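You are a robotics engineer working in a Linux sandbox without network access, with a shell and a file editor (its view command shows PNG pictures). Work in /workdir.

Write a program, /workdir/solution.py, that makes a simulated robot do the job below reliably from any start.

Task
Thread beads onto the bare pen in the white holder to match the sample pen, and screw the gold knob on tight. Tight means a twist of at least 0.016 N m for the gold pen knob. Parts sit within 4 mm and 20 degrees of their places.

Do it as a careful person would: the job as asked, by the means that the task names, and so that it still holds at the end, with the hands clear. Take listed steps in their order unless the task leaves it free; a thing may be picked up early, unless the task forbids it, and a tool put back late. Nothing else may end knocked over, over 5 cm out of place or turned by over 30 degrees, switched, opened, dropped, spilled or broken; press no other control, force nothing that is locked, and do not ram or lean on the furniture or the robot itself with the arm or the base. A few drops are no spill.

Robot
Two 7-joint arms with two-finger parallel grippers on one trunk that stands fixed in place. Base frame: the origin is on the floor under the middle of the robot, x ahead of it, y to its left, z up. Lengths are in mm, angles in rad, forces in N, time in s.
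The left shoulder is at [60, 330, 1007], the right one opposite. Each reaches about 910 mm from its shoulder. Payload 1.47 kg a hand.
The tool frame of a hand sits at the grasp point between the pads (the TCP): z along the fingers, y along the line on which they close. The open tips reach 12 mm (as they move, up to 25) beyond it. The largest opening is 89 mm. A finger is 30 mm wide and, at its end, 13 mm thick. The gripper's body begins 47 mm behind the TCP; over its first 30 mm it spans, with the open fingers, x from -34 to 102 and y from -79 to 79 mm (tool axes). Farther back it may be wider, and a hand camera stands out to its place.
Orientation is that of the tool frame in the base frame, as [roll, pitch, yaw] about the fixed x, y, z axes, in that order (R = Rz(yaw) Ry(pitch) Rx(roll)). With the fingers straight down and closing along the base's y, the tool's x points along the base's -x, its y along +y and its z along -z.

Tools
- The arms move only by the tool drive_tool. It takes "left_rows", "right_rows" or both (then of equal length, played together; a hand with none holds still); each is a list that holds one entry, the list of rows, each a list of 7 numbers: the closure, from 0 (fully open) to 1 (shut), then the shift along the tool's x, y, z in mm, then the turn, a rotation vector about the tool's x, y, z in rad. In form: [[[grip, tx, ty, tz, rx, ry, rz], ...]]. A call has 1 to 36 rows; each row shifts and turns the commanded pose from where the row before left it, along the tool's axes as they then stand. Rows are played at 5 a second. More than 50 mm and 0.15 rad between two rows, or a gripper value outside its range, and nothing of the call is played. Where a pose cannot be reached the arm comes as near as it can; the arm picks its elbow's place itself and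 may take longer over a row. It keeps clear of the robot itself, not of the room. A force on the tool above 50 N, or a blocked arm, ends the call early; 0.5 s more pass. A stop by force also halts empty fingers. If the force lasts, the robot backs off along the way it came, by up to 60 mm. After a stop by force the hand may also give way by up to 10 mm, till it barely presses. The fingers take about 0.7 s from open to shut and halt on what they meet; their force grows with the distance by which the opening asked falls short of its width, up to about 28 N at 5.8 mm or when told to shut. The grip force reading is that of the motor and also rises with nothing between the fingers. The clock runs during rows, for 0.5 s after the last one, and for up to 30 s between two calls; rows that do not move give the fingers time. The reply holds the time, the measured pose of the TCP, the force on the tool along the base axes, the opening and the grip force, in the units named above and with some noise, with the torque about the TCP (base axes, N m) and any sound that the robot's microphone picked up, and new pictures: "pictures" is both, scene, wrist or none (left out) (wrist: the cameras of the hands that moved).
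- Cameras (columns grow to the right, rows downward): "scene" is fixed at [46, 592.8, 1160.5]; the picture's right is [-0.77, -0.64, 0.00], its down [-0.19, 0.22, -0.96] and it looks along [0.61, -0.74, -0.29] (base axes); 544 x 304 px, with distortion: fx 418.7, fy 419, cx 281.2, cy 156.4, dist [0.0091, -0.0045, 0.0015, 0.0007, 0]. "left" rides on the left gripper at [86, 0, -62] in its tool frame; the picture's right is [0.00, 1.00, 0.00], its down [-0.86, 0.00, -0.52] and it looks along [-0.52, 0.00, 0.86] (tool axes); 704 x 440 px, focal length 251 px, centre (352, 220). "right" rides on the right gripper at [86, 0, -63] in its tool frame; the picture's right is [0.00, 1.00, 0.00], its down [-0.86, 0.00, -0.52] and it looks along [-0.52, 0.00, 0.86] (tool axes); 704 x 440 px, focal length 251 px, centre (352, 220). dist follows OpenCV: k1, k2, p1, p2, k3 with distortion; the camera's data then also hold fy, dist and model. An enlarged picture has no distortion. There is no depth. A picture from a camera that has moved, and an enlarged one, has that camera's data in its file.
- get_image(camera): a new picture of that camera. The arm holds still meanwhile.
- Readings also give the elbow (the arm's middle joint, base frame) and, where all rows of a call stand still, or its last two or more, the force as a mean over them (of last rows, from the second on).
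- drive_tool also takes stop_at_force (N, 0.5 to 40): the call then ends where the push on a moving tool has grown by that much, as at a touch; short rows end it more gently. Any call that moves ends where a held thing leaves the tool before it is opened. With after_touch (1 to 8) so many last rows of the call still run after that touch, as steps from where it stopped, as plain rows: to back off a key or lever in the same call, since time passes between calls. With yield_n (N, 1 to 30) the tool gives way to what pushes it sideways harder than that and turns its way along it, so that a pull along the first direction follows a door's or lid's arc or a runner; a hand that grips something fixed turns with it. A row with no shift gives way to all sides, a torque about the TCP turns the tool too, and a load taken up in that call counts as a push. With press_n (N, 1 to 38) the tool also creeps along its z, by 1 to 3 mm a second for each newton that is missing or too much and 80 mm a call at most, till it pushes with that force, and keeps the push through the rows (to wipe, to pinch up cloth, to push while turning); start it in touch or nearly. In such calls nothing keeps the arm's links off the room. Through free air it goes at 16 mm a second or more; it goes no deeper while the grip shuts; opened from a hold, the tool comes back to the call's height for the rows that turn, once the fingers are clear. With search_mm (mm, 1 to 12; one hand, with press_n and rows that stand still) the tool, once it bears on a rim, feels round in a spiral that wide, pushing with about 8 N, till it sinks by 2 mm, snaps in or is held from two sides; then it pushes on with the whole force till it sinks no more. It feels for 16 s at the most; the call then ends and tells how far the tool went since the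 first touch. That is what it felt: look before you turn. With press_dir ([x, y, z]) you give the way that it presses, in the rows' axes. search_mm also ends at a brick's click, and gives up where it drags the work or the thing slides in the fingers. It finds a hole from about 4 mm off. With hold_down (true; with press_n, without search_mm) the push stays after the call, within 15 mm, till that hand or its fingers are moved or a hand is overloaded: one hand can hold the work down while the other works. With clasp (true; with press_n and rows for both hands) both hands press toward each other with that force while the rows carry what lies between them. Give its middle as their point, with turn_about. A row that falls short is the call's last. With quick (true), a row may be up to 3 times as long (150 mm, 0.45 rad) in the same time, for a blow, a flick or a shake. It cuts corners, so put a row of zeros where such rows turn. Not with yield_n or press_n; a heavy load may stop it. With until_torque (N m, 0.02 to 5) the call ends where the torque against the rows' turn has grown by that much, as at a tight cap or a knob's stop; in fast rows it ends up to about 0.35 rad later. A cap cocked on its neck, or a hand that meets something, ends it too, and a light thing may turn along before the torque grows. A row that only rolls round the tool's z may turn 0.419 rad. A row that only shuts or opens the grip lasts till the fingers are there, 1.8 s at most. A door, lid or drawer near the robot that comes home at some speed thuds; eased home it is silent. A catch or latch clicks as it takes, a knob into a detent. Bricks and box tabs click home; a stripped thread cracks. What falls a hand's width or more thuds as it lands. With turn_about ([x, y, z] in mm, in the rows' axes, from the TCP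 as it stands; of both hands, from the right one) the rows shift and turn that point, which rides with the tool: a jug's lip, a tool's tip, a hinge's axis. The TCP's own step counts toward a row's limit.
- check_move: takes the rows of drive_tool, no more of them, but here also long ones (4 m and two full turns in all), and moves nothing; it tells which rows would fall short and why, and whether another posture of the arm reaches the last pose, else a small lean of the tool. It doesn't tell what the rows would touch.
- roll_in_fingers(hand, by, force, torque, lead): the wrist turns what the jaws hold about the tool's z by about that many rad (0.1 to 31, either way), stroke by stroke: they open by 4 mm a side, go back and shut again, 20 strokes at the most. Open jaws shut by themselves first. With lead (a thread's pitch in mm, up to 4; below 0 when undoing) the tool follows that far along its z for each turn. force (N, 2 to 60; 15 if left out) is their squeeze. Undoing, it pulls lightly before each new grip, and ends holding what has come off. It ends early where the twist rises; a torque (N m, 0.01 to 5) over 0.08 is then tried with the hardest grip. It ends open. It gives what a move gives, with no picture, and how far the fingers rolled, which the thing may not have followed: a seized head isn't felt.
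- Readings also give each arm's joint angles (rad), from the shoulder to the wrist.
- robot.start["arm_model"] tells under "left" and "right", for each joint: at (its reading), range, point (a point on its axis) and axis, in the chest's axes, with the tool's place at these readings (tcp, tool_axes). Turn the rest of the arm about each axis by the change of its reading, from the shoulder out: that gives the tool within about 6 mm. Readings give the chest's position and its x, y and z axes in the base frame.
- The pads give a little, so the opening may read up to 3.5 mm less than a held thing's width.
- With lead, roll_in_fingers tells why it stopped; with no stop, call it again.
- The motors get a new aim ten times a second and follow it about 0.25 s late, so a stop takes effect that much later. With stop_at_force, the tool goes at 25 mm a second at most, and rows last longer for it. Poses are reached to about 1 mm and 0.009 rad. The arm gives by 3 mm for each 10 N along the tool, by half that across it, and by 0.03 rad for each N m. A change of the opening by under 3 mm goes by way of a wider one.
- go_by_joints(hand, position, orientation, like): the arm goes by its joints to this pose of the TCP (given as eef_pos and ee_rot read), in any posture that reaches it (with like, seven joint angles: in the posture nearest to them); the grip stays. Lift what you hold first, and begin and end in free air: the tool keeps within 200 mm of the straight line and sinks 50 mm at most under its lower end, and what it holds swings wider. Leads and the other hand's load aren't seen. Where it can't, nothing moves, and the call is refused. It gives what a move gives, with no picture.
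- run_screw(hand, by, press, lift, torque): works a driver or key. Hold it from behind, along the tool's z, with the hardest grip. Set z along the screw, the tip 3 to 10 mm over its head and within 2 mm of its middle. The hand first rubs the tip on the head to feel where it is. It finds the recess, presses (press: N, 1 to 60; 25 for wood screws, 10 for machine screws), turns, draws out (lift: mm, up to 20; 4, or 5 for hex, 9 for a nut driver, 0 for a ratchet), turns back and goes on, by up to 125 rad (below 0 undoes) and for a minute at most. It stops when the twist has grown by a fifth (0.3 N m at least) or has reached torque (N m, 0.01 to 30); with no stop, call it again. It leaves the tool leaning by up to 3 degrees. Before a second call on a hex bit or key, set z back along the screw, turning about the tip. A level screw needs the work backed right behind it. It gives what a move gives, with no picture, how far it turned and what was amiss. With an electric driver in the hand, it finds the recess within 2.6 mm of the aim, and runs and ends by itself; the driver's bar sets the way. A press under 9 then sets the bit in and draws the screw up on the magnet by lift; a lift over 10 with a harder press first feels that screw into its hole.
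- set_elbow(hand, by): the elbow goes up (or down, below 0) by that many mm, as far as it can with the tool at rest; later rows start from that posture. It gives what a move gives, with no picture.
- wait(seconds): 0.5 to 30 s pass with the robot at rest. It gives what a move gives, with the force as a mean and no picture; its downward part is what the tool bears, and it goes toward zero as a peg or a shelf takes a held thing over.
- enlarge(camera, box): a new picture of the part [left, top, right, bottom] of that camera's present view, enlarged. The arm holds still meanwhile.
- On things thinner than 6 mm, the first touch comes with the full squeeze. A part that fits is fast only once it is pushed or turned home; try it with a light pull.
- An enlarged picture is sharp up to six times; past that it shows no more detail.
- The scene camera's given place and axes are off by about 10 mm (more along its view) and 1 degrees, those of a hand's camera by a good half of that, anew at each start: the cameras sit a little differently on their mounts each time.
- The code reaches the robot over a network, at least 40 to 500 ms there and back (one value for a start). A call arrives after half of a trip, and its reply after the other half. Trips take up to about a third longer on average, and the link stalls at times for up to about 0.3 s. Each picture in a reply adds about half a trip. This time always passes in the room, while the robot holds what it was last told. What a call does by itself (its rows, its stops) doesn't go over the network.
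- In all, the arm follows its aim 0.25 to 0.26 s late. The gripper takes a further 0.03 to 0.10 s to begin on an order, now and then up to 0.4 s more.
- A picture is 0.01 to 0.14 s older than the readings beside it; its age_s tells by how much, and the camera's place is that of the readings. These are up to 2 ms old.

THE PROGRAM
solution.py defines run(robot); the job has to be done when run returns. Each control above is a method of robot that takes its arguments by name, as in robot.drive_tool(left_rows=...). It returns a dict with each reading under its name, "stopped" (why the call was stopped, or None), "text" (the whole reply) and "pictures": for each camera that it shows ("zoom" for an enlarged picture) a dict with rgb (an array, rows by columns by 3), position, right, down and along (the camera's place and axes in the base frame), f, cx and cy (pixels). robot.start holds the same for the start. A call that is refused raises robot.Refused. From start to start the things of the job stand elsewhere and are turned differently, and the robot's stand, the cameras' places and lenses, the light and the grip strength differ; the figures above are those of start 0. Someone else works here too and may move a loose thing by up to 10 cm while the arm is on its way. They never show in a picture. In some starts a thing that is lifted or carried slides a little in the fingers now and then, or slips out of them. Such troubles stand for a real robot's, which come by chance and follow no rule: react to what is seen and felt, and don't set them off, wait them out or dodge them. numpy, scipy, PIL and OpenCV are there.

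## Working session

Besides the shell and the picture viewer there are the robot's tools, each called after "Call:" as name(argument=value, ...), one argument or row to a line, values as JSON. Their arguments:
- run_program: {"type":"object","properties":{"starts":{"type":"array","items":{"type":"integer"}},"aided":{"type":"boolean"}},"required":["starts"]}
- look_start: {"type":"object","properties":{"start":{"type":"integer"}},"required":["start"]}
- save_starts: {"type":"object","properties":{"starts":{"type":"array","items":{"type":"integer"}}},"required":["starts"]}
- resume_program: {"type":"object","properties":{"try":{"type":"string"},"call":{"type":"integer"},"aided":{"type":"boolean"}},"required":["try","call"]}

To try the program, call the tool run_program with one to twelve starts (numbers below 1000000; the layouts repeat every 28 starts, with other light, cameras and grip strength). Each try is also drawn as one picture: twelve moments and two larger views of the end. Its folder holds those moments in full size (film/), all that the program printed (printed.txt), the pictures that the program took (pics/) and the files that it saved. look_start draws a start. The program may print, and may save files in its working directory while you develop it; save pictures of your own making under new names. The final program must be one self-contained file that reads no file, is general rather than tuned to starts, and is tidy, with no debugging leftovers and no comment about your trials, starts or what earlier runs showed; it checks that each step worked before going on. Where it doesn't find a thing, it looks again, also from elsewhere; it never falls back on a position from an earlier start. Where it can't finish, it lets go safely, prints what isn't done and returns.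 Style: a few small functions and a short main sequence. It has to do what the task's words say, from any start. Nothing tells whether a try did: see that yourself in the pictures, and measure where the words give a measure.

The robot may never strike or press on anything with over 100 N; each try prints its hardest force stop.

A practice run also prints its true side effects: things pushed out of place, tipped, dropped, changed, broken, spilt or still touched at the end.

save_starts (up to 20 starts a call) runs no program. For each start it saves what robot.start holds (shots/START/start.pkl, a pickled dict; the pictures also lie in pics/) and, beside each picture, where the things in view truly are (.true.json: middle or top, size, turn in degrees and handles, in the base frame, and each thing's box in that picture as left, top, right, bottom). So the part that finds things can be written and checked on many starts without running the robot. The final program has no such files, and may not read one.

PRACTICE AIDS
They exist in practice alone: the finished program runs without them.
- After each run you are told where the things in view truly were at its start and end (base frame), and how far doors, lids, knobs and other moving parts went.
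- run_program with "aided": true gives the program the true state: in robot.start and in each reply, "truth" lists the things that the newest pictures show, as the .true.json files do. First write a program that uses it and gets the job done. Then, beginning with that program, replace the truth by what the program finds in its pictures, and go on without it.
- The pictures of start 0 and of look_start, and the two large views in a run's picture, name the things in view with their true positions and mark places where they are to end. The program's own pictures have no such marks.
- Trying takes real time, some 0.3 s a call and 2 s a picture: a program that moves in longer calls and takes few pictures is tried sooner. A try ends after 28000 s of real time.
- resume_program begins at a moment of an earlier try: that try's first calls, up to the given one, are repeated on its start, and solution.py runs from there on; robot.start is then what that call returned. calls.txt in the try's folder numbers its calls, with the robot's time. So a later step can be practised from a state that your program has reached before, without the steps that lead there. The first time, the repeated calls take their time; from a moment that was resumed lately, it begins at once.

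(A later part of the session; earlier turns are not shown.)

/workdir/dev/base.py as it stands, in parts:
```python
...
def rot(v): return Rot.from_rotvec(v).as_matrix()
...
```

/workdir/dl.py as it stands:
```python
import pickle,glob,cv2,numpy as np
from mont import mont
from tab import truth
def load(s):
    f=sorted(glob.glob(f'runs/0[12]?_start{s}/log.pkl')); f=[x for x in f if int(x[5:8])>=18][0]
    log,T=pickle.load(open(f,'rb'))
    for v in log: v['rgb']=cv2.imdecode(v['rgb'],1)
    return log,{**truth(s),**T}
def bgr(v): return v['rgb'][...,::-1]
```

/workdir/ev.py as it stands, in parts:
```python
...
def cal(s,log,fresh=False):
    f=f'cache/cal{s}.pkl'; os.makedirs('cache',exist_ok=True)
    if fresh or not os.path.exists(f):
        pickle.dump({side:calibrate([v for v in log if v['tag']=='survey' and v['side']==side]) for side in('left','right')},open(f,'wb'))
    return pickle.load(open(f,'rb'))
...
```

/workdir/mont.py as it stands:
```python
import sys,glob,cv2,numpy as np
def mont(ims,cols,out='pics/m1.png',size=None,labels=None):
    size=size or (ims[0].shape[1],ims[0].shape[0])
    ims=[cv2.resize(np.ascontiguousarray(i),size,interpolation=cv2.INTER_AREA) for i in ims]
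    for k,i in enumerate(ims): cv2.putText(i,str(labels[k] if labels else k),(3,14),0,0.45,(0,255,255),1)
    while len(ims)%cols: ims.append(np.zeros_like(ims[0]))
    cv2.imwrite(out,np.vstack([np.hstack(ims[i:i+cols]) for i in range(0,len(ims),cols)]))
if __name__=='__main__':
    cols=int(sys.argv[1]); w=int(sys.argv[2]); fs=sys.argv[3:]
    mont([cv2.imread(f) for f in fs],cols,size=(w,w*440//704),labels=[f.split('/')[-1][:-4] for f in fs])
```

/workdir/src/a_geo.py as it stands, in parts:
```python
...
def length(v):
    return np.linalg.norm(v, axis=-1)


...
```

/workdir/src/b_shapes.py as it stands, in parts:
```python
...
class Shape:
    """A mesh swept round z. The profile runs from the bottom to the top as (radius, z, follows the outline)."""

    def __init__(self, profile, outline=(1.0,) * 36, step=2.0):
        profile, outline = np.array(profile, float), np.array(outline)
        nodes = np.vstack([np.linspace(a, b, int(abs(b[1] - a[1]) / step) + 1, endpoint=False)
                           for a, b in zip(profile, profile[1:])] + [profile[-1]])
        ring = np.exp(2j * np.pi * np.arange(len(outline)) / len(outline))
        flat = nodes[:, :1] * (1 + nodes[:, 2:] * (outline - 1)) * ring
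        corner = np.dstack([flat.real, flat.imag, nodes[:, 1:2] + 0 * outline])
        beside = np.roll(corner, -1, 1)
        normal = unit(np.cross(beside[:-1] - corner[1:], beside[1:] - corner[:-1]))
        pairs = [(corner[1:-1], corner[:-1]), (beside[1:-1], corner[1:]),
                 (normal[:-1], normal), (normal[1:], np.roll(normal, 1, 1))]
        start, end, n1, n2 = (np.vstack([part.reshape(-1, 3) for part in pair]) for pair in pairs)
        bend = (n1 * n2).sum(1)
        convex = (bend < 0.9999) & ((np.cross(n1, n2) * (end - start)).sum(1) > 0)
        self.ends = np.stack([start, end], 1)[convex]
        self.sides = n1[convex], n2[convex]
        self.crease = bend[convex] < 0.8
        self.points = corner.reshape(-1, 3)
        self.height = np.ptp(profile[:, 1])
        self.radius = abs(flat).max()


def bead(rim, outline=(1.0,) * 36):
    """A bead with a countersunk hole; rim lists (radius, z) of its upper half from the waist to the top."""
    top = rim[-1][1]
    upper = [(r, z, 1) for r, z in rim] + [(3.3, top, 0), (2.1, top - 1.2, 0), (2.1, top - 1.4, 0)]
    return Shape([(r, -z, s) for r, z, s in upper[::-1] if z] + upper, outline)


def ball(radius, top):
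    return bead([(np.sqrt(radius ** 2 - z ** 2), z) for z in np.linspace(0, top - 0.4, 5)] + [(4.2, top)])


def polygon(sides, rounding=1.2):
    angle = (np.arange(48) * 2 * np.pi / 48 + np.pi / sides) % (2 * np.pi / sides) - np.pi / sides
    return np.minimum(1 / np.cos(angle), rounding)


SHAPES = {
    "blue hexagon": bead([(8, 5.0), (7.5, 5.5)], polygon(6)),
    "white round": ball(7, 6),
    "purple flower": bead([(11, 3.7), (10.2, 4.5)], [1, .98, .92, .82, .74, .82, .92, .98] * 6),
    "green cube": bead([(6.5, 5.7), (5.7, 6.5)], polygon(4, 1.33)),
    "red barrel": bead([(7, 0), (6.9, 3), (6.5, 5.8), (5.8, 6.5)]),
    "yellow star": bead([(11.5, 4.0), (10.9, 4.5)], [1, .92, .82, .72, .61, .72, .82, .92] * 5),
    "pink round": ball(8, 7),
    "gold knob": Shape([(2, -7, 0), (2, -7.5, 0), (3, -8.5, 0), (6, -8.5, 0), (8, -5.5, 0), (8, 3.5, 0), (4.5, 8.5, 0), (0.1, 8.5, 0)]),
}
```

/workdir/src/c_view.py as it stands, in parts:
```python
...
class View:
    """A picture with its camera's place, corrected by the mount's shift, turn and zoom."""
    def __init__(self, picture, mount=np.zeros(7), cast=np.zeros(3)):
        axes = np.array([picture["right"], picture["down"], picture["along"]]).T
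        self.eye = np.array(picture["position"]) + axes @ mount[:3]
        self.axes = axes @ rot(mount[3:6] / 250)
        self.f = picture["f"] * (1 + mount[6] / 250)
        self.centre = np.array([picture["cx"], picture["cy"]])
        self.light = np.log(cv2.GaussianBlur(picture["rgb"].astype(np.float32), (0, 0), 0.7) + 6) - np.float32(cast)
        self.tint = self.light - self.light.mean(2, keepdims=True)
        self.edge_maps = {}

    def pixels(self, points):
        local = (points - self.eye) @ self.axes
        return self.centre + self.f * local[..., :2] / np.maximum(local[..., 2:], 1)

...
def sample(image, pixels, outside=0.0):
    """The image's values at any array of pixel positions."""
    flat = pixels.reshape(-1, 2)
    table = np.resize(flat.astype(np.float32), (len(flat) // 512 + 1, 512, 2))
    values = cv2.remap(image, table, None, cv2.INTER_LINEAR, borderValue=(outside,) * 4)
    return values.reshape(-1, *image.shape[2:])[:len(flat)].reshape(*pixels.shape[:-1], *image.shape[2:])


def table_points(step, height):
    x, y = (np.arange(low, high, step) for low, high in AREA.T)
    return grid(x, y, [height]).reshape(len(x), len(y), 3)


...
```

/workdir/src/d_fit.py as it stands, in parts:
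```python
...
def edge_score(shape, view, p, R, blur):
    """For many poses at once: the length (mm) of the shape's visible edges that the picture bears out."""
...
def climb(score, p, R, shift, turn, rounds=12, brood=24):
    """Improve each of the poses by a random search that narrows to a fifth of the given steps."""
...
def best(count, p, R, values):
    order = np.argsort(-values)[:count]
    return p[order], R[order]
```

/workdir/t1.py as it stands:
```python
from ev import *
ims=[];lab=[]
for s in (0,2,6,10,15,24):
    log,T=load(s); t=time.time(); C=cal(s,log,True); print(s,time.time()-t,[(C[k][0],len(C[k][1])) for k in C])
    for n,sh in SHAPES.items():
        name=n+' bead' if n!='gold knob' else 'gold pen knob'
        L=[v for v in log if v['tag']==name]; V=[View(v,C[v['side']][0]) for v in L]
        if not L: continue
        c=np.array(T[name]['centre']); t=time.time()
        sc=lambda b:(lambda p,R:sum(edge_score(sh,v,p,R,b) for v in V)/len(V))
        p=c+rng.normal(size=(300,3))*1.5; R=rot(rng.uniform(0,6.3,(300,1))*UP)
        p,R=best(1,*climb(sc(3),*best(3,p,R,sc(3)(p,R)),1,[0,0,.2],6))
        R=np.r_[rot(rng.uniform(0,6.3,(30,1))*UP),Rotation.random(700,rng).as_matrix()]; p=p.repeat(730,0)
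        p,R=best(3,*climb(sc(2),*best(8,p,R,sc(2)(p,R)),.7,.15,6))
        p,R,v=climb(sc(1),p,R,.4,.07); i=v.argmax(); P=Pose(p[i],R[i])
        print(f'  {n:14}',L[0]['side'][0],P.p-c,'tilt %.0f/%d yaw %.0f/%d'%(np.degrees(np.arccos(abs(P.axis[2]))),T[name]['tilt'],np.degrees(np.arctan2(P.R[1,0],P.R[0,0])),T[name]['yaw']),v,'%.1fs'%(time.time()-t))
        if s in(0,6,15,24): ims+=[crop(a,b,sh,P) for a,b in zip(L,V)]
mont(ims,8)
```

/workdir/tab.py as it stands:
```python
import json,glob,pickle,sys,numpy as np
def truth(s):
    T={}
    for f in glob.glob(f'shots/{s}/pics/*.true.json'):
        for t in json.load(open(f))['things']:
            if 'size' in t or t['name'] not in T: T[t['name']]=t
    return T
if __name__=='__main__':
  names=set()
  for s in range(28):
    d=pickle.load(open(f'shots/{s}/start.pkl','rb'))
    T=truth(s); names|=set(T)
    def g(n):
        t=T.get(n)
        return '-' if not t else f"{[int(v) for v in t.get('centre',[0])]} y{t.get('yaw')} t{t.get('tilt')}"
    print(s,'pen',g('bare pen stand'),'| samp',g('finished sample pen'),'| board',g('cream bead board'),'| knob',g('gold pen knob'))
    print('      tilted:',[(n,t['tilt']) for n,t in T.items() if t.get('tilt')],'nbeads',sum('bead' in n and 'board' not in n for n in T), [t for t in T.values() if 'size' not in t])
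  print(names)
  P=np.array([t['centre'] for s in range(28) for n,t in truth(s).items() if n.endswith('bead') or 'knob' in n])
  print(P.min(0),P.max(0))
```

```bash
cd /workdir && sed -i 's/(end - start)).sum(1) > 0)/(end - start)).sum(1) < 0)/' src/b_shapes.py && sed -i 's/cal(s,log,True)/cal(s,log)/' t1.py && timeout 550 python3 t1.py
```

```text
0 0.0002739429473876953 [(array([ -0.78,   1.47, -10.65,   0.69,   3.15,   2.11,  -2.74]), 1500), (array([ 9.31,  2.24, -5.15, -0.71, -1.05, -0.61, -2.16]), 1500)]
  blue hexagon   l [-1.66 -1.71  0.22] tilt 3/0 yaw 177/-123 [109.55 109.56 109.54] 1.6s
  white round    l [-2.13 -1.12 -1.11] tilt 8/0 yaw -68/-81 [52.98 53.06 52.8 ] 1.1s
  purple flower  l [-0.56 -1.56 -0.61] tilt 3/0 yaw -58/32 [97.59 97.35 97.67] 1.3s
  green cube     l [-1.51 -1.93  0.3 ] tilt 2/0 yaw 60/-122 [86.21 85.13 85.87] 1.3s
  red barrel     r [-0.83  0.04 -0.52] tilt 1/0 yaw -93/-62 [70.53 70.47 70.58] 1.0s
  yellow star    r [-2.14  0.42 -1.52] tilt 40/43 yaw 146/104 [123.11 122.3  115.77] 1.3s
  pink round     l [-1.05 -1.69 -1.21] tilt 2/0 yaw 107/136 [57.28 57.25 57.28] 1.0s
  gold knob      r [-1.46 -0.86  0.12] tilt 89/90 yaw -91/-92 [54.29 54.29 54.27] 0.9s
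2 0.00024628639221191406 [(array([-0.96, -3.25,  2.21,  0.13,  1.23, -0.82,  0.73]), 1500), (array([ 1.41,  0.04,  3.92, -0.29, -0.89,  0.84,  0.45]), 1500)]
  blue hexagon   l [ 1.29 -1.02  0.32] tilt 2/0 yaw 32/92 [109.83 109.71 109.88] 1.6s
  white round    r [-1.44 -1.02  0.5 ] tilt 8/0 yaw -141/-67 [52.49 52.5  52.4 ] 1.4s
  purple flower  l [ 0.99 -0.94  0.47] tilt 1/0 yaw 140/-9 [103.   103.09 102.86] 1.4s
  green cube     l [ 1.07 -1.17 -0.16] tilt 2/0 yaw 87/-92 [88.33 88.18 88.28] 1.3s
  red barrel     r [-0.61 -0.49  1.64] tilt 1/0 yaw 60/-111 [47.36 47.5  47.44] 1.0s
  yellow star    r [ 0.41 -0.19 -2.11] tilt 44/42 yaw 142/-56 [102.35 102.21  67.19] 1.5s
  pink round     l [ 0.83 -1.85 -0.66] tilt 3/0 yaw -36/67 [56.53 56.46 56.43] 1.4s
  gold knob      r [-0.33 -1.02  1.2 ] tilt 1/0 yaw -106/60 [53.62 53.73 53.66] 0.7s
6 0.00017976760864257812 [(array([-5.26,  3.23, -0.19,  1.52,  2.32,  0.9 , -0.74]), 1500), (array([ 3.88,  3.42,  9.89,  1.34, -2.32, -1.83, -0.65]), 1500)]
  blue hexagon   r [-1.04 -0.72 -0.2 ] tilt 3/0 yaw -30/30 [107.86 107.78 107.84] 1.3s
  white round    r [-0.88 -0.72  0.69] tilt 8/0 yaw 132/-52 [52.52 52.51 52.55] 0.9s
  purple flower  l [-1.09 -1.33  0.86] tilt 2/0 yaw 163/133 [96.25 97.25 97.2 ] 1.2s
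  green cube     l [-0.92 -1.71  0.76] tilt 1/0 yaw 28/27 [91.13 92.21 92.29] 1.1s
  red barrel     l [-0.42 -1.58  1.25] tilt 1/0 yaw 1/129 [69.87 69.88 69.85] 0.9s
  yellow star    l [-0.5  -2.76  1.03] tilt 4/0 yaw -144/163 [126.28 126.11 126.  ] 1.0s
  pink round     l [-0.11 -1.38  0.76] tilt 56/55 yaw 87/108 [55.7  55.53 55.72] 0.9s
  gold knob      l [-0.65 -1.36  0.73] tilt 1/0 yaw -128/-3 [53.16 53.35 53.36] 0.6s
10 0.0001690387725830078 [(array([-0.94, -1.42, -1.85, -0.31,  1.84,  1.97, -4.27]), 1500), (array([ 1.23,  5.68, -3.25,  2.49,  0.42, -1.23, -1.19]), 1500)]
  blue hexagon   l [-1.66  1.43 -1.35] tilt 3/0 yaw 9/67 [98.69 98.71 98.7 ] 1.5s
  white round    r [-1.16 -0.6  -0.31] tilt 8/0 yaw 113/66 [45.36 45.5  45.42] 1.1s
  purple flower  l [-2.22  1.16 -0.63] tilt 3/0 yaw -49/41 [105.36 104.72 105.25] 1.5s
  green cube     l [-2.05  1.23 -0.98] tilt 2/0 yaw -129/-40 [83.41 83.34 83.38] 1.8s
  red barrel     l [-1.82  0.54 -0.93] tilt 2/0 yaw 42/-22 [72.32 72.22 72.21] 1.3s
  yellow star    l [-1.78 -0.1  -1.75] tilt 1/0 yaw 13/175 [130.22 130.46 130.32] 1.5s
  pink round     l [-2.07  0.64 -1.57] tilt 3/0 yaw -180/107 [56.07 56.07 56.08] 1.2s
  gold knob      r [-0.65 -0.34  0.78] tilt 2/0 yaw 82/-32 [51.23 51.2  51.22] 1.2s
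15 0.0003426074981689453 [(array([ 1.73,  1.15, 19.38, -1.32, -0.7 ,  0.39, -1.99]), 1500), (array([ 1.96,  1.73,  1.41,  1.62, -1.89, -0.19,  0.41]), 1500)]
  blue hexagon   r [-1.42 -0.02 -2.29] tilt 2/0 yaw 15/-105 [110.67 110.85 110.78] 1.9s
  white round    r [-0.66 -2.28 -0.19] tilt 17/64 yaw -90/25 [26.33 26.15 26.13] 1.5s
  purple flower  l [-1.39 -0.67  0.96] tilt 1/0 yaw 52/82 [103.47 103.38 103.48] 1.9s
  green cube     l [-1.09 -1.27  0.65] tilt 2/0 yaw -52/128 [89.37 89.41 89.44] 1.9s
  red barrel     l [-1.32 -1.09  1.35] tilt 2/0 yaw 109/98 [72.33 72.27 72.29] 0.9s
  yellow star    r [-2.07  0.13  0.06] tilt 1/0 yaw 151/97 [129.88 129.84 130.03] 1.4s
  pink round     l [-0.99 -0.98 -1.07] tilt 4/0 yaw 157/-138 [52.86 52.94 52.84] 1.0s
  gold knob      l [-1.06 -0.34 -0.96] tilt 1/0 yaw 122/101 [54.88 54.87 54.81] 0.7s
24 0.0005648136138916016 [(array([ 1.59,  0.05, -8.88, -3.39, -2.98, -1.37,  1.06]), 1500), (array([-0.53,  0.2 , -5.53, -1.65,  0.75, -4.08, -1.63]), 1500)]
  blue hexagon   r [-0.91 -0.65  0.1 ] tilt 3/0 yaw -165/75 [105.33 105.45 105.36] 1.6s
  white round    r [-1.   -0.98 -0.04] tilt 8/0 yaw 6/-176 [50.93 50.92 50.93] 0.9s
  purple flower  l [-0.29 -1.9   0.33] tilt 2/0 yaw 35/-115 [104.71 104.49 104.56] 1.4s
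  green cube     l [-0.04 -2.15 -0.84] tilt 1/0 yaw -4/176 [85.3  85.41 85.35] 1.5s
  red barrel     l [ 0.11 -1.74  0.33] tilt 1/0 yaw 74/-2 [71.16 71.14 71.14] 1.2s
  yellow star    r [-0.83 -1.87 -0.2 ] tilt 3/0 yaw -133/173 [137.54 137.77 137.86] 1.3s
  pink round     l [-0.18 -2.32 -1.24] tilt 3/180 yaw -56/102 [56.29 56.27 56.2 ] 1.0s
  gold knob      r [-0.61 -0.87  0.02] tilt 89/90 yaw 31/30 [60.7  60.74 60.76] 0.8s
```

View /workdir/pics/m1.png

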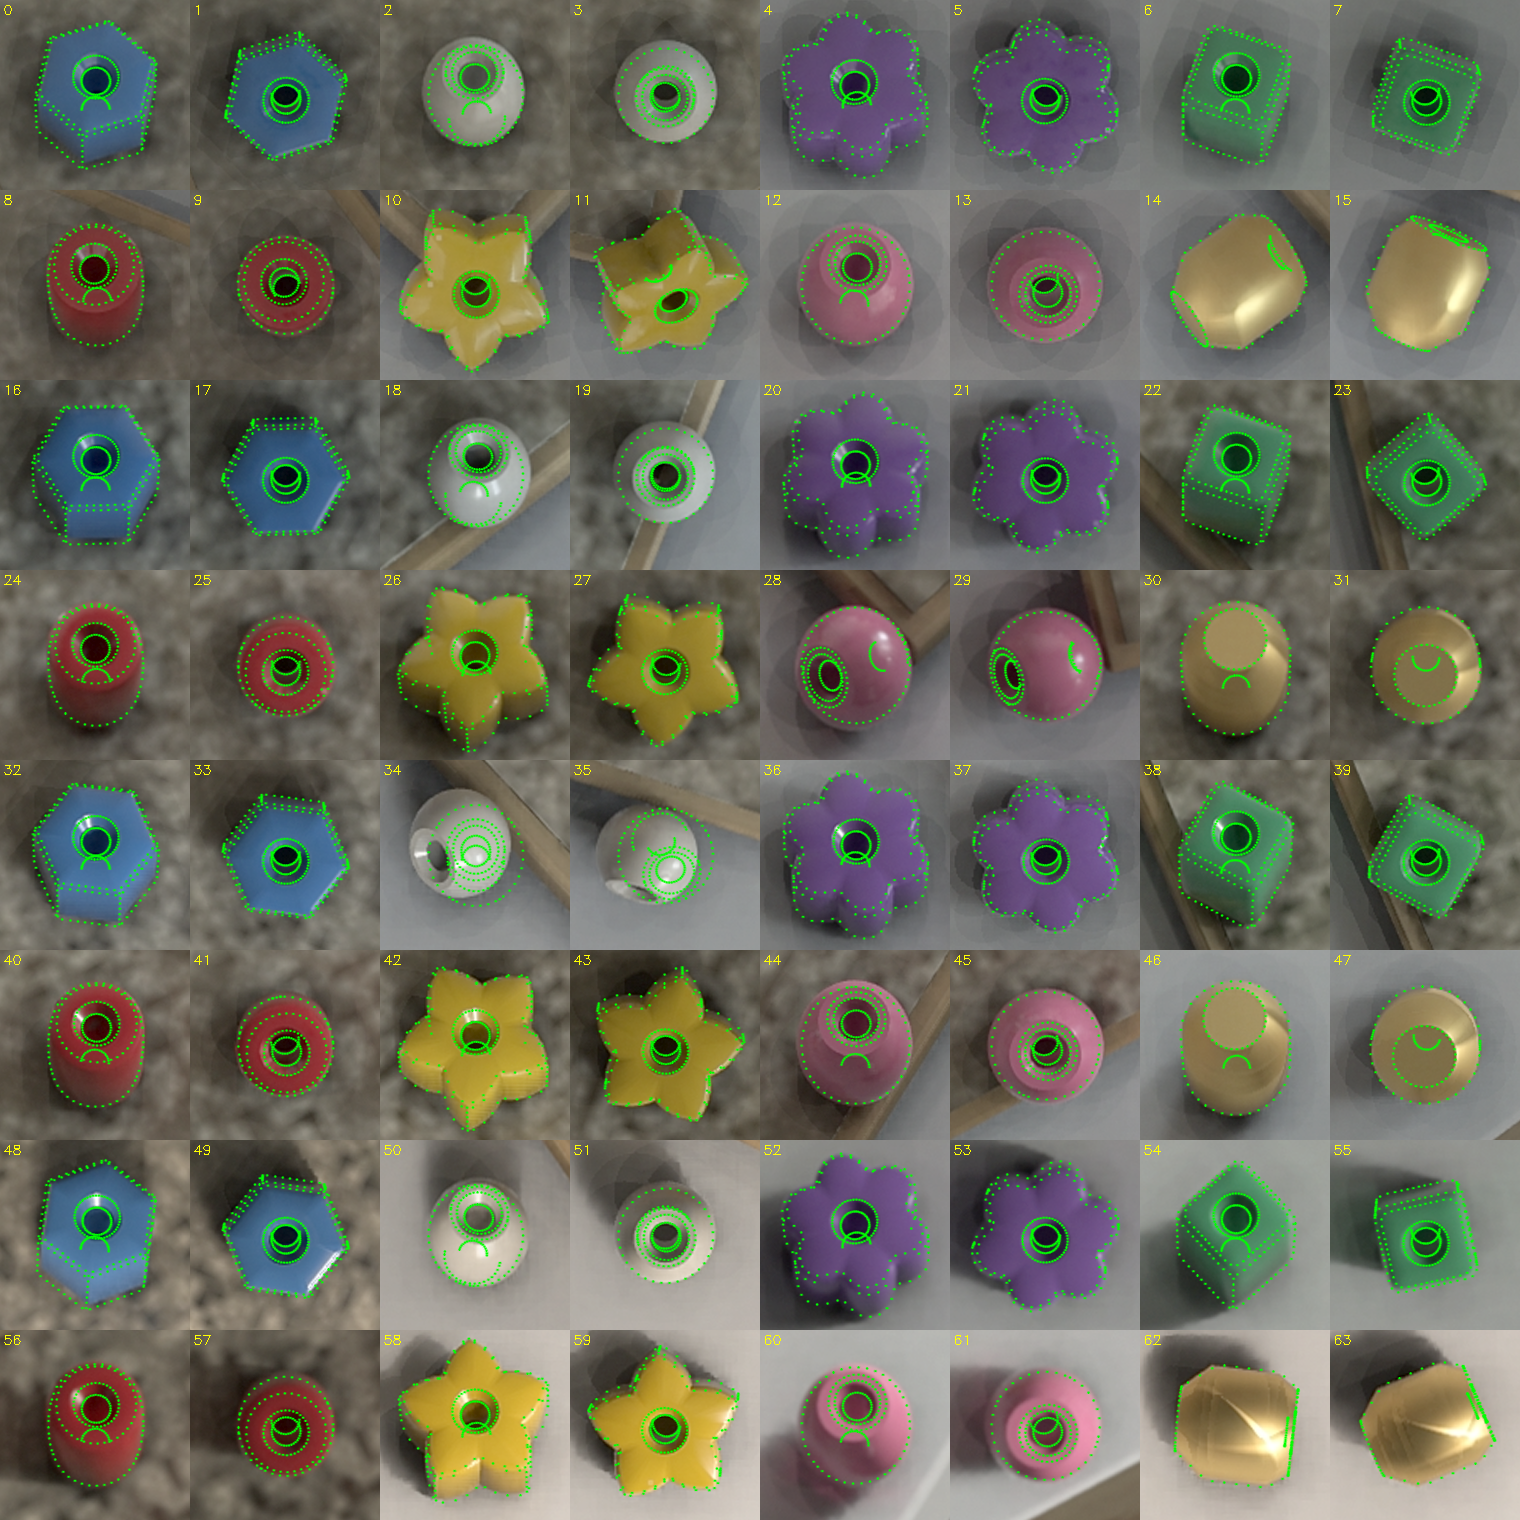

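```bash
cd /workdir && python3 - <<'EOF'
s=open('src/b_shapes.py').read()
s=s.replace('''        convex = (bend < 0.9999) & ((np.cross(n1, n2) * (end - start)).sum(1) < 0)
''','''        convex = (bend < 0.9999) & ((np.cross(n1, n2) * (end - start)).sum(1) < 0)
        hole = hollow & (length(start[:, :2]) < 3.5) & (length(end[:, :2]) < 3.5)
        n1[hole] = n2[hole] = np.sign(start[hole, 2:]) * UP
        convex[hole] = bend[hole] < 0.8
''').replace("step=2.0):","step=2.0, hollow=True):")
s=s[:s.index('def bead(')]+'''def bead(rim, outline=(1.0,) * 36):
    """A bead with a countersunk hole; rim lists (radius, z) of its upper half from the waist to the top."""
    top = rim[-1][1]
    upper = [(r, z, 1) for r, z in rim] + [(MOUTH, top, 0), (BORE, top - SINK, 0), (0.1, top - SINK, 0)]
    return Shape([(r, -z, s) for r, z, s in upper[::-1] if z] + upper, outline)


def barrel(waist, end, top):
    """A bead whose side is an arc of an ellipse."""
    return bead([(np.sqrt(waist ** 2 + (end ** 2 - waist ** 2) * k ** 2), k * top) for k in np.linspace(0, 1, 6)])


def polygon(sides, rounding):
    angle = (np.arange(48) * 2 * np.pi / 48 + np.pi / sides) % (2 * np.pi / sides) - np.pi / sides
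    return np.minimum(1 / np.cos(angle), rounding)
MOUTH,BORE,SINK=3.3,2.1,1.2
PAR={
    "blue hexagon": (lambda a,b,c,d: bead([(a, b), (c, 5.5)], polygon(6,d)),[8,5,7.5,1.15]),
    "white round": (lambda a,b: barrel(a,b,6),[7,4.3]),
    "purple flower": (lambda a,b,c,d,e,f,g: bead([(a, b), (c, 4.5)], [1, d,e,f,g,f,e,d] * 6),[11,3.7,10.2,.98,.92,.82,.74]),
    "green cube": (lambda a,b,c,d: bead([(a, b), (c, 6.5)], polygon(4, d)),[6.5,5.7,5.7,1.33]),
    "red barrel": (lambda a,b: barrel(a,b,6.5),[7,6]),
    "yellow star": (lambda a,b,c,d,e,f,g: bead([(a, b), (c, 4.5)], [1, d,e,f,g,f,e,d] * 5),[11.5,4,10.9,.92,.82,.72,.61]),
    "pink round": (lambda a,b: barrel(a,b,7),[8,4.8]),
    "gold knob": (lambda a,b,c,d,e: Shape([(.1, -7.3, 0), (2.1, -7.3, 0), (3.3, -8.5, 0), (a, -8.5, 0), (e, b, 0), (e, c, 0), (d, 8.5, 0), (0.1, 8.5, 0)]),[6,-5.5,3.5,4.5,8]),
}
SHAPES={k:f(*a) for k,(f,a) in PAR.items()}
'''
open('src/b_shapes.py','w').write(s)
s=open('src/c_view.py').read()
s=s.replace('''np.array([picture["cx"], picture["cy"]])''','''np.array([picture["cx"], picture["cy"]]) - 0.5''')
open('src/c_view.py','w').write(s)
EOF
cat > t2.py <<'EOF'
from ev import *
import ev
D={n:[] for n in SHAPES}; E=[]
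for s in (0,2,6,10,15,24):
    log,T=load(s); C=cal(s,log,True); print(s,[(C[k][0]) for k in C]); e={'left':[],'right':[]}
    for n,sh in SHAPES.items():
        name=n+' bead' if n!='gold knob' else 'gold pen knob'
        L=[v for v in log if v['tag']==name]; V=[View(v,C[v['side']][0]) for v in L]
        c=np.array(T[name]['centre'])
        sc=lambda b:(lambda p,R:sum(edge_score(sh,v,p,R,b) for v in V)/len(V))
        p=c+rng.normal(size=(300,3))*1.5; R=rot(rng.uniform(0,6.3,(300,1))*UP)
        if T[name]['tilt']%180: p=c+rng.normal(size=(3000,3))-[1,1,0]; R=Rotation.random(3000,rng).as_matrix()
        p,R=best(2,*climb(sc(2),*best(6,p,R,sc(2)(p,R)),.7,.15,6))
        p,R,v=climb(sc(1),p,R,.4,.07); i=v.argmax(); D[n].append((V,p[i:i+1],R[i:i+1])); e[L[0]['side']].append(p[i]-c)
    print('   err',[np.mean(e[k],0) for k in e],flush=True)
for n,(f,a) in PAR.items():
    a=np.array(a,float)
    def tot(sh): return np.mean([edge_score(sh,v,p,R,.7)[0] for V,p,R in D[n] for v in V])
    t0=tot(f(*a))
    for it in range(3):
        for j in range(len(a)):
            st=.1 if abs(a[j])>2 else .01
            if n[:2] in('bl','gr','pu','ye') and j in (1,2): continue
            c=[a+np.eye(len(a))[j]*st*k for k in range(-4,5)]; a=c[np.argmax([tot(f(*x)) for x in c])]
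        sh=f(*a); D[n]=[(V,*climb(lambda p,R:sum(edge_score(sh,v,p,R,.7) for v in V),p,R,.2,.04,5)[:2]) for V,p,R in D[n]]
    print(n,a,t0,tot(sh),'tilts',[round(np.degrees(np.arccos(abs(R[0,2,2])))) for V,p,R in D[n]])
    for g,vals in (('MOUTH',np.arange(2.7,3.5,.1)),('BORE',np.arange(1.7,2.6,.1)),('SINK',np.arange(.6,1.9,.2))):
        o=getattr(ev,g); r=[]
        for x in vals: setattr(ev,g,x); r.append(tot(f(*a)))
        setattr(ev,g,o); print('   ',g,round(vals[np.argmax(r)],1),end='')
    print()
EOF
timeout 570 python3 t2.py
```

```text
0 [array([ -1.2 ,   1.38, -10.84,   0.93,   3.04,   2.12,  -2.66]), array([ 8.89,  1.87, -4.24, -0.57, -1.15, -0.66, -2.62])]
   err [array([-0.84, -1.36, -0.16]), array([-1.37,  0.45, -0.06])]
2 [array([-1.15, -3.46,  2.14,  0.3 ,  1.02, -0.85,  0.72]), array([ 0.97, -0.4 ,  4.85, -0.2 , -0.96,  0.81, -0.07])]
   err [array([ 1.55, -1.02,  0.22]), array([-0.37, -0.18,  0.34])]
6 [array([-5.61,  3.  , -0.36,  1.71,  2.17,  0.9 , -0.66]), array([ 3.47,  2.95, 10.72,  1.39, -2.42, -1.85, -1.13])]
   err [array([-0.09, -1.46,  1.21]), array([-0.48, -0.28, -0.09])]
10 [array([-1.24, -1.58, -2.34, -0.06,  1.66,  1.98, -4.  ]), array([ 0.8 ,  5.12, -2.08,  2.53,  0.33, -1.23, -1.83])]
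   err [array([-1.41,  1.04, -0.86]), array([-0.41,  0.13, -0.41])]
15 [array([ 1.48,  0.86, 19.37, -1.21, -0.89,  0.38, -2.08]), array([ 1.64,  1.14,  2.46,  1.62, -2.03, -0.21, -0.22])]
   err [array([-0.66, -0.78,  0.62]), array([-1.41,  0.72, -1.02])]
24 [array([ 1.27, -0.15, -9.26, -3.21, -3.12, -1.37,  1.23]), array([-1.01, -0.29, -4.73, -1.6 ,  0.68, -4.1 , -2.06])]
   err [array([ 0.49, -1.94, -0.02]), array([-0.47, -0.49, -0.43])]
blue hexagon [7.9  5.   7.5  1.13] 109.05370685135223 113.23366740825031 tilts [1, 1, 1, 2, 0, 2]
    MOUTH 3.4    BORE 2.3    SINK 1.4
white round [7.5 4.5] 48.68395338213309 60.368619617780325 tilts [0, 0, 1, 0, 63, 1]
    MOUTH 3.4    BORE 2.3    SINK 1.2
purple flower [11.2   3.7  10.2   0.98  0.92  0.83  0.77] 104.60464524292473 112.71696008505137 tilts [2, 1, 2, 2, 1, 2]
    MOUTH 3.4    BORE 2.3    SINK 1.6
green cube [6.4  5.7  5.7  1.32] 88.37012321672843 90.55069174353594 tilts [1, 1, 1, 3, 1, 1]
    MOUTH 3.4    BORE 2.3    SINK 1.4
red barrel [7.3 6.5] 66.49890261013827 74.47223634076329 tilts [10, 0, 1, 1, 1, 1]
    MOUTH 3.4    BORE 2.2    SINK 1.6
yellow star [11.6   4.   10.9   0.92  0.82  0.71  0.64] 128.80301117051053 139.0900177608982 tilts [40, 42, 3, 0, 1, 1]
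    MOUTH 3.4    BORE 2.3    SINK 1.2
pink round [8.4 5.2] 63.629883155399796 72.81665578554605 tilts [1, 2, 54, 2, 1, 5]
    MOUTH 3.4    BORE 2.3    SINK 1.2
gold knob [ 5.8 -5.   3.9  4.5  8. ] 57.26005151060769 64.72669520751502 tilts [89, 1, 1, 1, 1, 89]
    MOUTH 2.7    BORE 1.7    SINK 0.6
```

Call:
run_program(
  starts=[33,47,49,55,53,39,41,45,50],
  aided=true,
)

```text
start 33: the program ran to its end; ended at 101 s after 66 calls; force stops 0; side effects: none; picture: runs/019_start33/film.png
truly, at the start (base frame, mm): bare pen stand middle [777.0, 43.0, 844.0], turned 179.0 degrees; blue hexagon bead middle [723.0, 137.0, 763.0], turned 37.0 degrees; white round bead middle [694.0, -10.0, 764.0], turned -118.0 degrees; purple flower bead middle [681.0, 247.0, 754.0], turned -139.0 degrees; green cube bead middle [580.0, 279.0, 756.0], turned -33.0 degrees; red barrel bead middle [588.0, 49.0, 764.0], turned -106.0 degrees; yellow star bead middle [636.0, 36.0, 762.0], turned 28.0 degrees; pink round bead middle [596.0, 185.0, 765.0], turned -167.0 degrees; gold pen knob middle [570.0, -33.0, 766.0], turned -54.0 degrees; black round bead middle [601.0, 138.0, 765.0], turned -67.0 degrees; orange cube bead middle [662.0, 88.0, 764.0], turned 25.0 degrees; finished sample pen middle [712.0, -95.0, 849.0], turned -90.0 degrees; cream bead board middle [660.0, 35.0, 754.0], turned -90.0 degrees
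truly, at the end (base frame, mm): bare pen stand middle [777.0, 43.0, 844.0], turned 179.0 degrees; blue hexagon bead middle [723.0, 137.0, 763.0], turned 37.0 degrees; white round bead middle [694.0, -10.0, 764.0], turned -118.0 degrees; purple flower bead middle [681.0, 247.0, 754.0], turned -139.0 degrees; green cube bead middle [580.0, 279.0, 756.0], turned -33.0 degrees; red barrel bead middle [588.0, 49.0, 764.0], turned -106.0 degrees; yellow star bead middle [636.0, 36.0, 762.0], turned 28.0 degrees; pink round bead middle [596.0, 185.0, 765.0], turned -167.0 degrees; gold pen knob middle [570.0, -33.0, 766.0], turned -54.0 degrees

start 47: the program ran to its end; ended at 95 s after 66 calls; force stops 0; side effects: none; picture: runs/019_start47/film.png
truly, at the start (base frame, mm): bare pen stand middle [792.0, 24.0, 844.0], turned -80.0 degrees; blue hexagon bead middle [692.0, 174.0, 763.0], turned -77.0 degrees; white round bead middle [619.0, 68.0, 764.0], turned 111.0 degrees; purple flower bead middle [732.0, 247.0, 754.0], turned 114.0 degrees; green cube bead middle [620.0, 188.0, 764.0], turned -126.0 degrees; red barrel bead middle [688.0, -61.0, 764.0], turned 120.0 degrees; yellow star bead middle [640.0, -74.0, 762.0], turned -50.0 degrees; pink round bead middle [778.0, 335.0, 757.0], turned -84.0 degrees; gold pen knob middle [692.0, -107.0, 766.0], turned -72.0 degrees
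truly, at the end (base frame, mm): bare pen stand middle [792.0, 24.0, 844.0], turned -80.0 degrees; blue hexagon bead middle [692.0, 174.0, 763.0], turned -77.0 degrees; white round bead middle [619.0, 68.0, 764.0], turned 111.0 degrees; purple flower bead middle [732.0, 247.0, 754.0], turned 114.0 degrees; green cube bead middle [620.0, 188.0, 764.0], turned -126.0 degrees; red barrel bead middle [688.0, -61.0, 764.0], turned 120.0 degrees; yellow star bead middle [640.0, -74.0, 762.0], turned -50.0 degrees; pink round bead middle [778.0, 335.0, 757.0], turned -84.0 degrees; gold pen knob middle [692.0, -107.0, 766.0], turned -72.0 degrees
truly, parts that move: top left drawer slides from 0 (shut) to 360 (open) mm: 0 at the start, 0 to 0 on the way, 0 at the end

start 49: the program ran to its end; ended at 105 s after 66 calls; force stops 0; side effects: none; picture: runs/019_start49/film.png
truly, at the start (base frame, mm): bare pen stand middle [813.0, 21.0, 844.0], turned 158.0 degrees; blue hexagon bead middle [637.0, -31.0, 763.0], turned 85.0 degrees; white round bead middle [661.0, -163.0, 756.0], turned -173.0 degrees; purple flower bead middle [603.0, 238.0, 754.0], turned 153.0 degrees; green cube bead middle [715.0, 267.0, 756.0], turned 92.0 degrees; red barrel bead middle [698.0, 15.0, 764.0], turned -105.0 degrees; yellow star bead middle [600.0, 20.0, 754.0], turned 49.0 degrees; pink round bead middle [763.0, 184.0, 765.0], turned -152.0 degrees; gold pen knob middle [638.0, 15.0, 766.0], turned -106.0 degrees; black round bead middle [651.0, 138.0, 765.0], turned -67.0 degrees; orange cube bead middle [712.0, 88.0, 764.0], turned 25.0 degrees; cream bead board middle [710.0, 35.0, 754.0], turned -90.0 degrees
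truly, at the end (base frame, mm): bare pen stand middle [813.0, 21.0, 844.0], turned 158.0 degrees; blue hexagon bead middle [637.0, -31.0, 763.0], turned 85.0 degrees; white round bead middle [661.0, -163.0, 756.0], turned -173.0 degrees; purple flower bead middle [603.0, 238.0, 754.0], turned 153.0 degrees; green cube bead middle [715.0, 267.0, 756.0], turned 92.0 degrees; red barrel bead middle [698.0, 15.0, 764.0], turned -105.0 degrees; yellow star bead middle [600.0, 20.0, 754.0], turned 49.0 degrees; pink round bead middle [763.0, 184.0, 765.0], turned -152.0 degrees; gold pen knob middle [638.0, 15.0, 766.0], turned -106.0 degrees
truly, parts that move: top left drawer slides from 0 (shut) to 360 (open) mm: 0 at the start, 0 to 0 on the way, 0 at the end

start 55: the program ran to its end; ended at 110 s after 66 calls; force stops 0; side effects: none; picture: runs/019_start55/film.png
truly, at the start (base frame, mm): bare pen stand middle [489.0, -276.0, 842.0], turned 103.0 degrees; blue hexagon bead middle [502.0, -32.0, 763.0], turned 23.0 degrees; white round bead middle [640.0, -141.0, 764.0], turned -128.0 degrees; purple flower bead middle [598.0, 200.0, 754.0], turned 137.0 degrees; green cube bead middle [599.0, 139.0, 756.0], turned 37.0 degrees; red barrel bead middle [486.0, -100.0, 764.0], turned 2.0 degrees; yellow star bead middle [632.0, -28.0, 762.0], turned -89.0 degrees; pink round bead middle [560.0, 133.0, 757.0], turned -178.0 degrees; gold pen knob middle [556.0, -64.0, 766.0], turned 158.0 degrees; finished sample pen middle [606.0, -206.0, 849.0], turned -87.0 degrees; black round bead middle [485.0, 21.0, 765.0], turned -64.0 degrees; cream bead board middle [548.0, -79.0, 754.0], turned -87.0 degrees; orange cube bead middle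 [548.0, -26.0, 764.0], turned 28.0 degrees
truly, at the end (base frame, mm): bare pen stand middle [489.0, -276.0, 842.0], turned 103.0 degrees; blue hexagon bead middle [502.0, -32.0, 763.0], turned 23.0 degrees; white round bead middle [640.0, -141.0, 764.0], turned -128.0 degrees; purple flower bead middle [598.0, 200.0, 754.0], turned 137.0 degrees; green cube bead middle [599.0, 139.0, 756.0], turned 37.0 degrees; red barrel bead middle [486.0, -100.0, 764.0], turned 2.0 degrees; yellow star bead middle [632.0, -28.0, 762.0], turned -89.0 degrees; pink round bead middle [560.0, 133.0, 757.0], turned -178.0 degrees; gold pen knob middle [556.0, -64.0, 766.0], turned 158.0 degrees
truly, parts that move: top left drawer slides from 0 (shut) to 360 (open) mm: 0 at the start, 0 to 0 on the way, 0 at the end

start 53: the program ran to its end; ended at 98 s after 66 calls; force stops 0; side effects: none; picture: runs/019_start53/film.png
truly, at the start (base frame, mm): bare pen stand middle [552.0, -236.0, 844.0], turned -69.0 degrees; blue hexagon bead middle [528.0, -137.0, 763.0], turned 140.0 degrees; white round bead middle [692.0, -79.0, 764.0], turned 107.0 degrees; purple flower bead middle [583.0, 110.0, 759.0], turned 130.0 degrees; green cube bead middle [560.0, 195.0, 756.0], turned 100.0 degrees; red barrel bead middle [608.0, -57.0, 764.0], turned -116.0 degrees; yellow star bead middle [497.0, -143.0, 758.0], turned 6.0 degrees; pink round bead middle [555.0, 74.0, 765.0], turned -34.0 degrees; gold pen knob middle [530.0, -75.0, 766.0], turned 38.0 degrees; black round bead middle [565.0, 32.0, 765.0], turned -73.0 degrees; orange cube bead middle [620.0, -24.0, 764.0], turned 19.0 degrees; finished sample pen middle [652.0, -210.0, 849.0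], turned -96.0 degrees; cream bead board middle [613.0, -76.0, 754.0], turned -96.0 degrees
truly, at the end (base frame, mm): bare pen stand middle [552.0, -236.0, 844.0], turned -69.0 degrees; blue hexagon bead middle [528.0, -137.0, 763.0], turned 140.0 degrees; white round bead middle [692.0, -79.0, 764.0], turned 107.0 degrees; purple flower bead middle [583.0, 110.0, 759.0], turned 130.0 degrees; green cube bead middle [560.0, 195.0, 756.0], turned 100.0 degrees; red barrel bead middle [608.0, -57.0, 764.0], turned -116.0 degrees; yellow star bead middle [497.0, -143.0, 758.0], turned 6.0 degrees; pink round bead middle [555.0, 74.0, 765.0], turned -34.0 degrees; gold pen knob middle [530.0, -75.0, 766.0], turned 38.0 degrees
truly, parts that move: top left drawer slides from 0 (shut) to 360 (open) mm: 0 at the start, 0 to 0 on the way, 0 at the end

start 39: the program ran to its end; ended at 105 s after 66 calls; force stops 0; side effects: none; picture: runs/019_start39/film.png
truly, at the start (base frame, mm): bare pen stand middle [560.0, -35.0, 844.0], turned -90.0 degrees; blue hexagon bead middle [483.0, 22.0, 763.0], turned -29.0 degrees; white round bead middle [466.0, -125.0, 764.0], turned 26.0 degrees; purple flower bead middle [476.0, 200.0, 754.0], turned -107.0 degrees; green cube bead middle [658.0, 231.0, 756.0], turned 163.0 degrees; red barrel bead middle [643.0, 72.0, 764.0], turned 147.0 degrees; yellow star bead middle [496.0, 1.0, 762.0], turned 86.0 degrees; pink round bead middle [655.0, 168.0, 758.0], turned 40.0 degrees; gold pen knob middle [525.0, -139.0, 766.0], turned -70.0 degrees; black round bead middle [501.0, 88.0, 765.0], turned -67.0 degrees; orange cube bead middle [562.0, 38.0, 764.0], turned 25.0 degrees; cream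 bead board middle [560.0, -15.0, 754.0], turned -90.0 degrees; finished sample pen middle [612.0, -145.0, 849.0], turned -90.0 degrees; swatch card middle [750.0, 223.0, 751.0], turned -86.0 degrees
truly, at the end (base frame, mm): bare pen stand middle [560.0, -35.0, 844.0], turned -90.0 degrees; blue hexagon bead middle [483.0, 22.0, 763.0], turned -29.0 degrees; white round bead middle [466.0, -125.0, 764.0], turned 26.0 degrees; purple flower bead middle [476.0, 200.0, 754.0], turned -107.0 degrees; green cube bead middle [658.0, 231.0, 756.0], turned 163.0 degrees; red barrel bead middle [643.0, 72.0, 764.0], turned 147.0 degrees; yellow star bead middle [496.0, 1.0, 762.0], turned 86.0 degrees; pink round bead middle [655.0, 168.0, 758.0], turned 40.0 degrees; gold pen knob middle [525.0, -139.0, 766.0], turned -70.0 degrees
truly, parts that move: top left drawer slides from 0 (shut) to 360 (open) mm: 0 at the start, 0 to 0 on the way, 0 at the end

start 41: the program ran to its end; ended at 96 s after 66 calls; force stops 0; side effects: none; picture: runs/019_start41/film.png
truly, at the start (base frame, mm): bare pen stand middle [576.0, -164.0, 844.0], turned -93.0 degrees; blue hexagon bead middle [500.0, 41.0, 763.0], turned -92.0 degrees; white round bead middle [617.0, -73.0, 764.0], turned 91.0 degrees; purple flower bead middle [595.0, 30.0, 762.0], turned 45.0 degrees; green cube bead middle [568.0, 82.0, 756.0], turned 172.0 degrees; red barrel bead middle [649.0, -106.0, 764.0], turned -127.0 degrees; yellow star bead middle [450.0, -249.0, 760.0], turned 89.0 degrees; pink round bead middle [483.0, 113.0, 757.0], turned 48.0 degrees; gold pen knob middle [648.0, -141.0, 766.0], turned 179.0 degrees; black round bead middle [507.0, -21.0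, 765.0], turned -70.0 degrees; orange cube bead middle [566.0, -74.0, 764.0], turned 22.0 degrees; cream bead board middle [561.0, -127.0, 754.0], turned -93.0 degrees; finished sample pen middle [607.0, -259.0, 849.0], turned -93.0 degrees; swatch card middle [750.0, 123.0, 751.0], turned -86.0 degrees
truly, at the end (base frame, mm): bare pen stand middle [576.0, -164.0, 844.0], turned -93.0 degrees; blue hexagon bead middle [500.0, 41.0, 763.0], turned -92.0 degrees; white round bead middle [617.0, -73.0, 764.0], turned 91.0 degrees; purple flower bead middle [595.0, 30.0, 762.0], turned 45.0 degrees; green cube bead middle [568.0, 82.0, 756.0], turned 172.0 degrees; red barrel bead middle [649.0, -106.0, 764.0], turned -127.0 degrees; yellow star bead middle [450.0, -249.0, 760.0], turned 89.0 degrees; pink round bead middle [483.0, 113.0, 757.0], turned 48.0 degrees; gold pen knob middle [648.0, -141.0, 766.0], turned 179.0 degrees; finished sample pen middle [607.0, -259.0, 849.0], turned -93.0 degrees
truly, parts that move: top left drawer slides from 0 (shut) to 360 (open) mm: 0 at the start, 0 to 0 on the way, 0 at the end

start 45: the program ran to its end; ended at 110 s after 66 calls; force stops 0; side effects: none; picture: runs/019_start45/film.png
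truly, at the start (base frame, mm): bare pen stand middle [751.0, -88.0, 844.0], turned -55.0 degrees; blue hexagon bead middle [631.0, -66.0, 763.0], turned -3.0 degrees; white round bead middle [625.0, -211.0, 764.0], turned 97.0 degrees; purple flower bead middle [628.0, 151.0, 754.0], turned -53.0 degrees; green cube bead middle [591.0, 92.0, 756.0], turned -98.0 degrees; red barrel bead middle [670.0, -9.0, 764.0], turned -18.0 degrees; yellow star bead middle [597.0, -67.0, 754.0], turned -55.0 degrees; pink round bead middle [694.0, 200.0, 757.0], turned 99.0 degrees; gold pen knob middle [602.0, 5.0, 759.0], turned -28.0 degrees; black round bead middle [651.0, 38.0, 765.0], turned -67.0 degrees; orange cube bead middle [712.0, -12.0, 764.0], turned 25.0 degrees; cream bead board middle [710.0, -65.0, 754.0], turned -90.0 degrees
truly, at the end (base frame, mm): bare pen stand middle [751.0, -88.0, 844.0], turned -55.0 degrees; blue hexagon bead middle [631.0, -66.0, 763.0], turned -3.0 degrees; white round bead middle [625.0, -211.0, 764.0], turned 97.0 degrees; purple flower bead middle [628.0, 151.0, 754.0], turned -53.0 degrees; green cube bead middle [591.0, 92.0, 756.0], turned -98.0 degrees; red barrel bead middle [670.0, -9.0, 764.0], turned -18.0 degrees; yellow star bead middle [597.0, -67.0, 754.0], turned -55.0 degrees; pink round bead middle [694.0, 200.0, 757.0], turned 99.0 degrees; gold pen knob middle [602.0, 5.0, 759.0], turned -28.0 degrees
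truly, parts that move: top left drawer slides from 0 (shut) to 360 (open) mm: 0 at the start, 0 to 0 on the way, 0 at the end

start 50: the program ran to its end; ended at 111 s after 66 calls; force stops 0; side effects: none; picture: runs/019_start50/film.png
truly, at the start (base frame, mm): bare pen stand middle [771.0, -37.0, 844.0], turned -131.0 degrees; blue hexagon bead middle [622.0, 123.0, 763.0], turned 38.0 degrees; white round bead middle [619.0, -82.0, 764.0], turned 72.0 degrees; purple flower bead middle [592.0, 133.0, 754.0], turned 32.0 degrees; green cube bead middle [653.0, 194.0, 756.0], turned -52.0 degrees; red barrel bead middle [690.0, -60.0, 764.0], turned 120.0 degrees; yellow star bead middle [584.0, 20.0, 754.0], turned 72.0 degrees; pink round bead middle [635.0, 230.0, 757.0], turned 16.0 degrees; gold pen knob middle [661.0, -244.0, 759.0], turned -124.0 degrees; finished sample pen middle [762.0, -145.0, 849.0], turned -90.0 degrees; cream bead board middle [710.0, -15.0, 754.0], turned -90.0 degrees; black round bead middle [651.0, 88.0, 765.0], turned -67.0 degrees; orange cube bead middle [712.0, 38.0, 764.0], turned 25.0 degrees
truly, at the end (base frame, mm): bare pen stand middle [771.0, -37.0, 844.0], turned -131.0 degrees; blue hexagon bead middle [622.0, 123.0, 763.0], turned 38.0 degrees; white round bead middle [619.0, -82.0, 764.0], turned 72.0 degrees; purple flower bead middle [592.0, 133.0, 754.0], turned 32.0 degrees; green cube bead middle [653.0, 194.0, 756.0], turned -52.0 degrees; red barrel bead middle [690.0, -60.0, 764.0], turned 120.0 degrees; yellow star bead middle [584.0, 20.0, 754.0], turned 72.0 degrees; pink round bead middle [635.0, 230.0, 757.0], turned 16.0 degrees; gold pen knob middle [661.0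, -244.0, 759.0], turned -124.0 degrees
truly, parts that move: top left drawer slides from 0 (shut) to 360 (open) mm: 0 at the start, 0 to 0 on the way, 0 at the end
```

```bash
cd /workdir && sed -i 's/{\*\*truth(s),\*\*T}/{**truth(s%28),**T}/' dl.py && cat > t3.py <<'EOF'
from ev import *
S=(0,2,6,10,15,24,33,47,49,55,53,39,41,45,50)
ims=[]
for s in S:
    log,T=load(s); C=cal(s,log)
    plane=table_points(1.5,761); L=[v for v in log if v['tag']=='survey']
    O=np.array([sample(View(v,C[v['side']][0]).light,View(v,C[v['side']][0]).pixels(plane),np.nan) for v in L])
    m=np.nan_to_num(np.nanmedian(O,0)); im=np.uint8(np.clip(np.exp(m)*1.3,0,255))[::-1,::-1,::-1]
    ims.append(im)
mont(ims[6:],3,labels=S[6:],size=(520,312))
EOF
timeout 570 python3 t3.py 2>&1 | grep -v -i nanmed
```

```text
/workdir/t3.py:8: RuntimeWarning: All-NaN slice encountered
```

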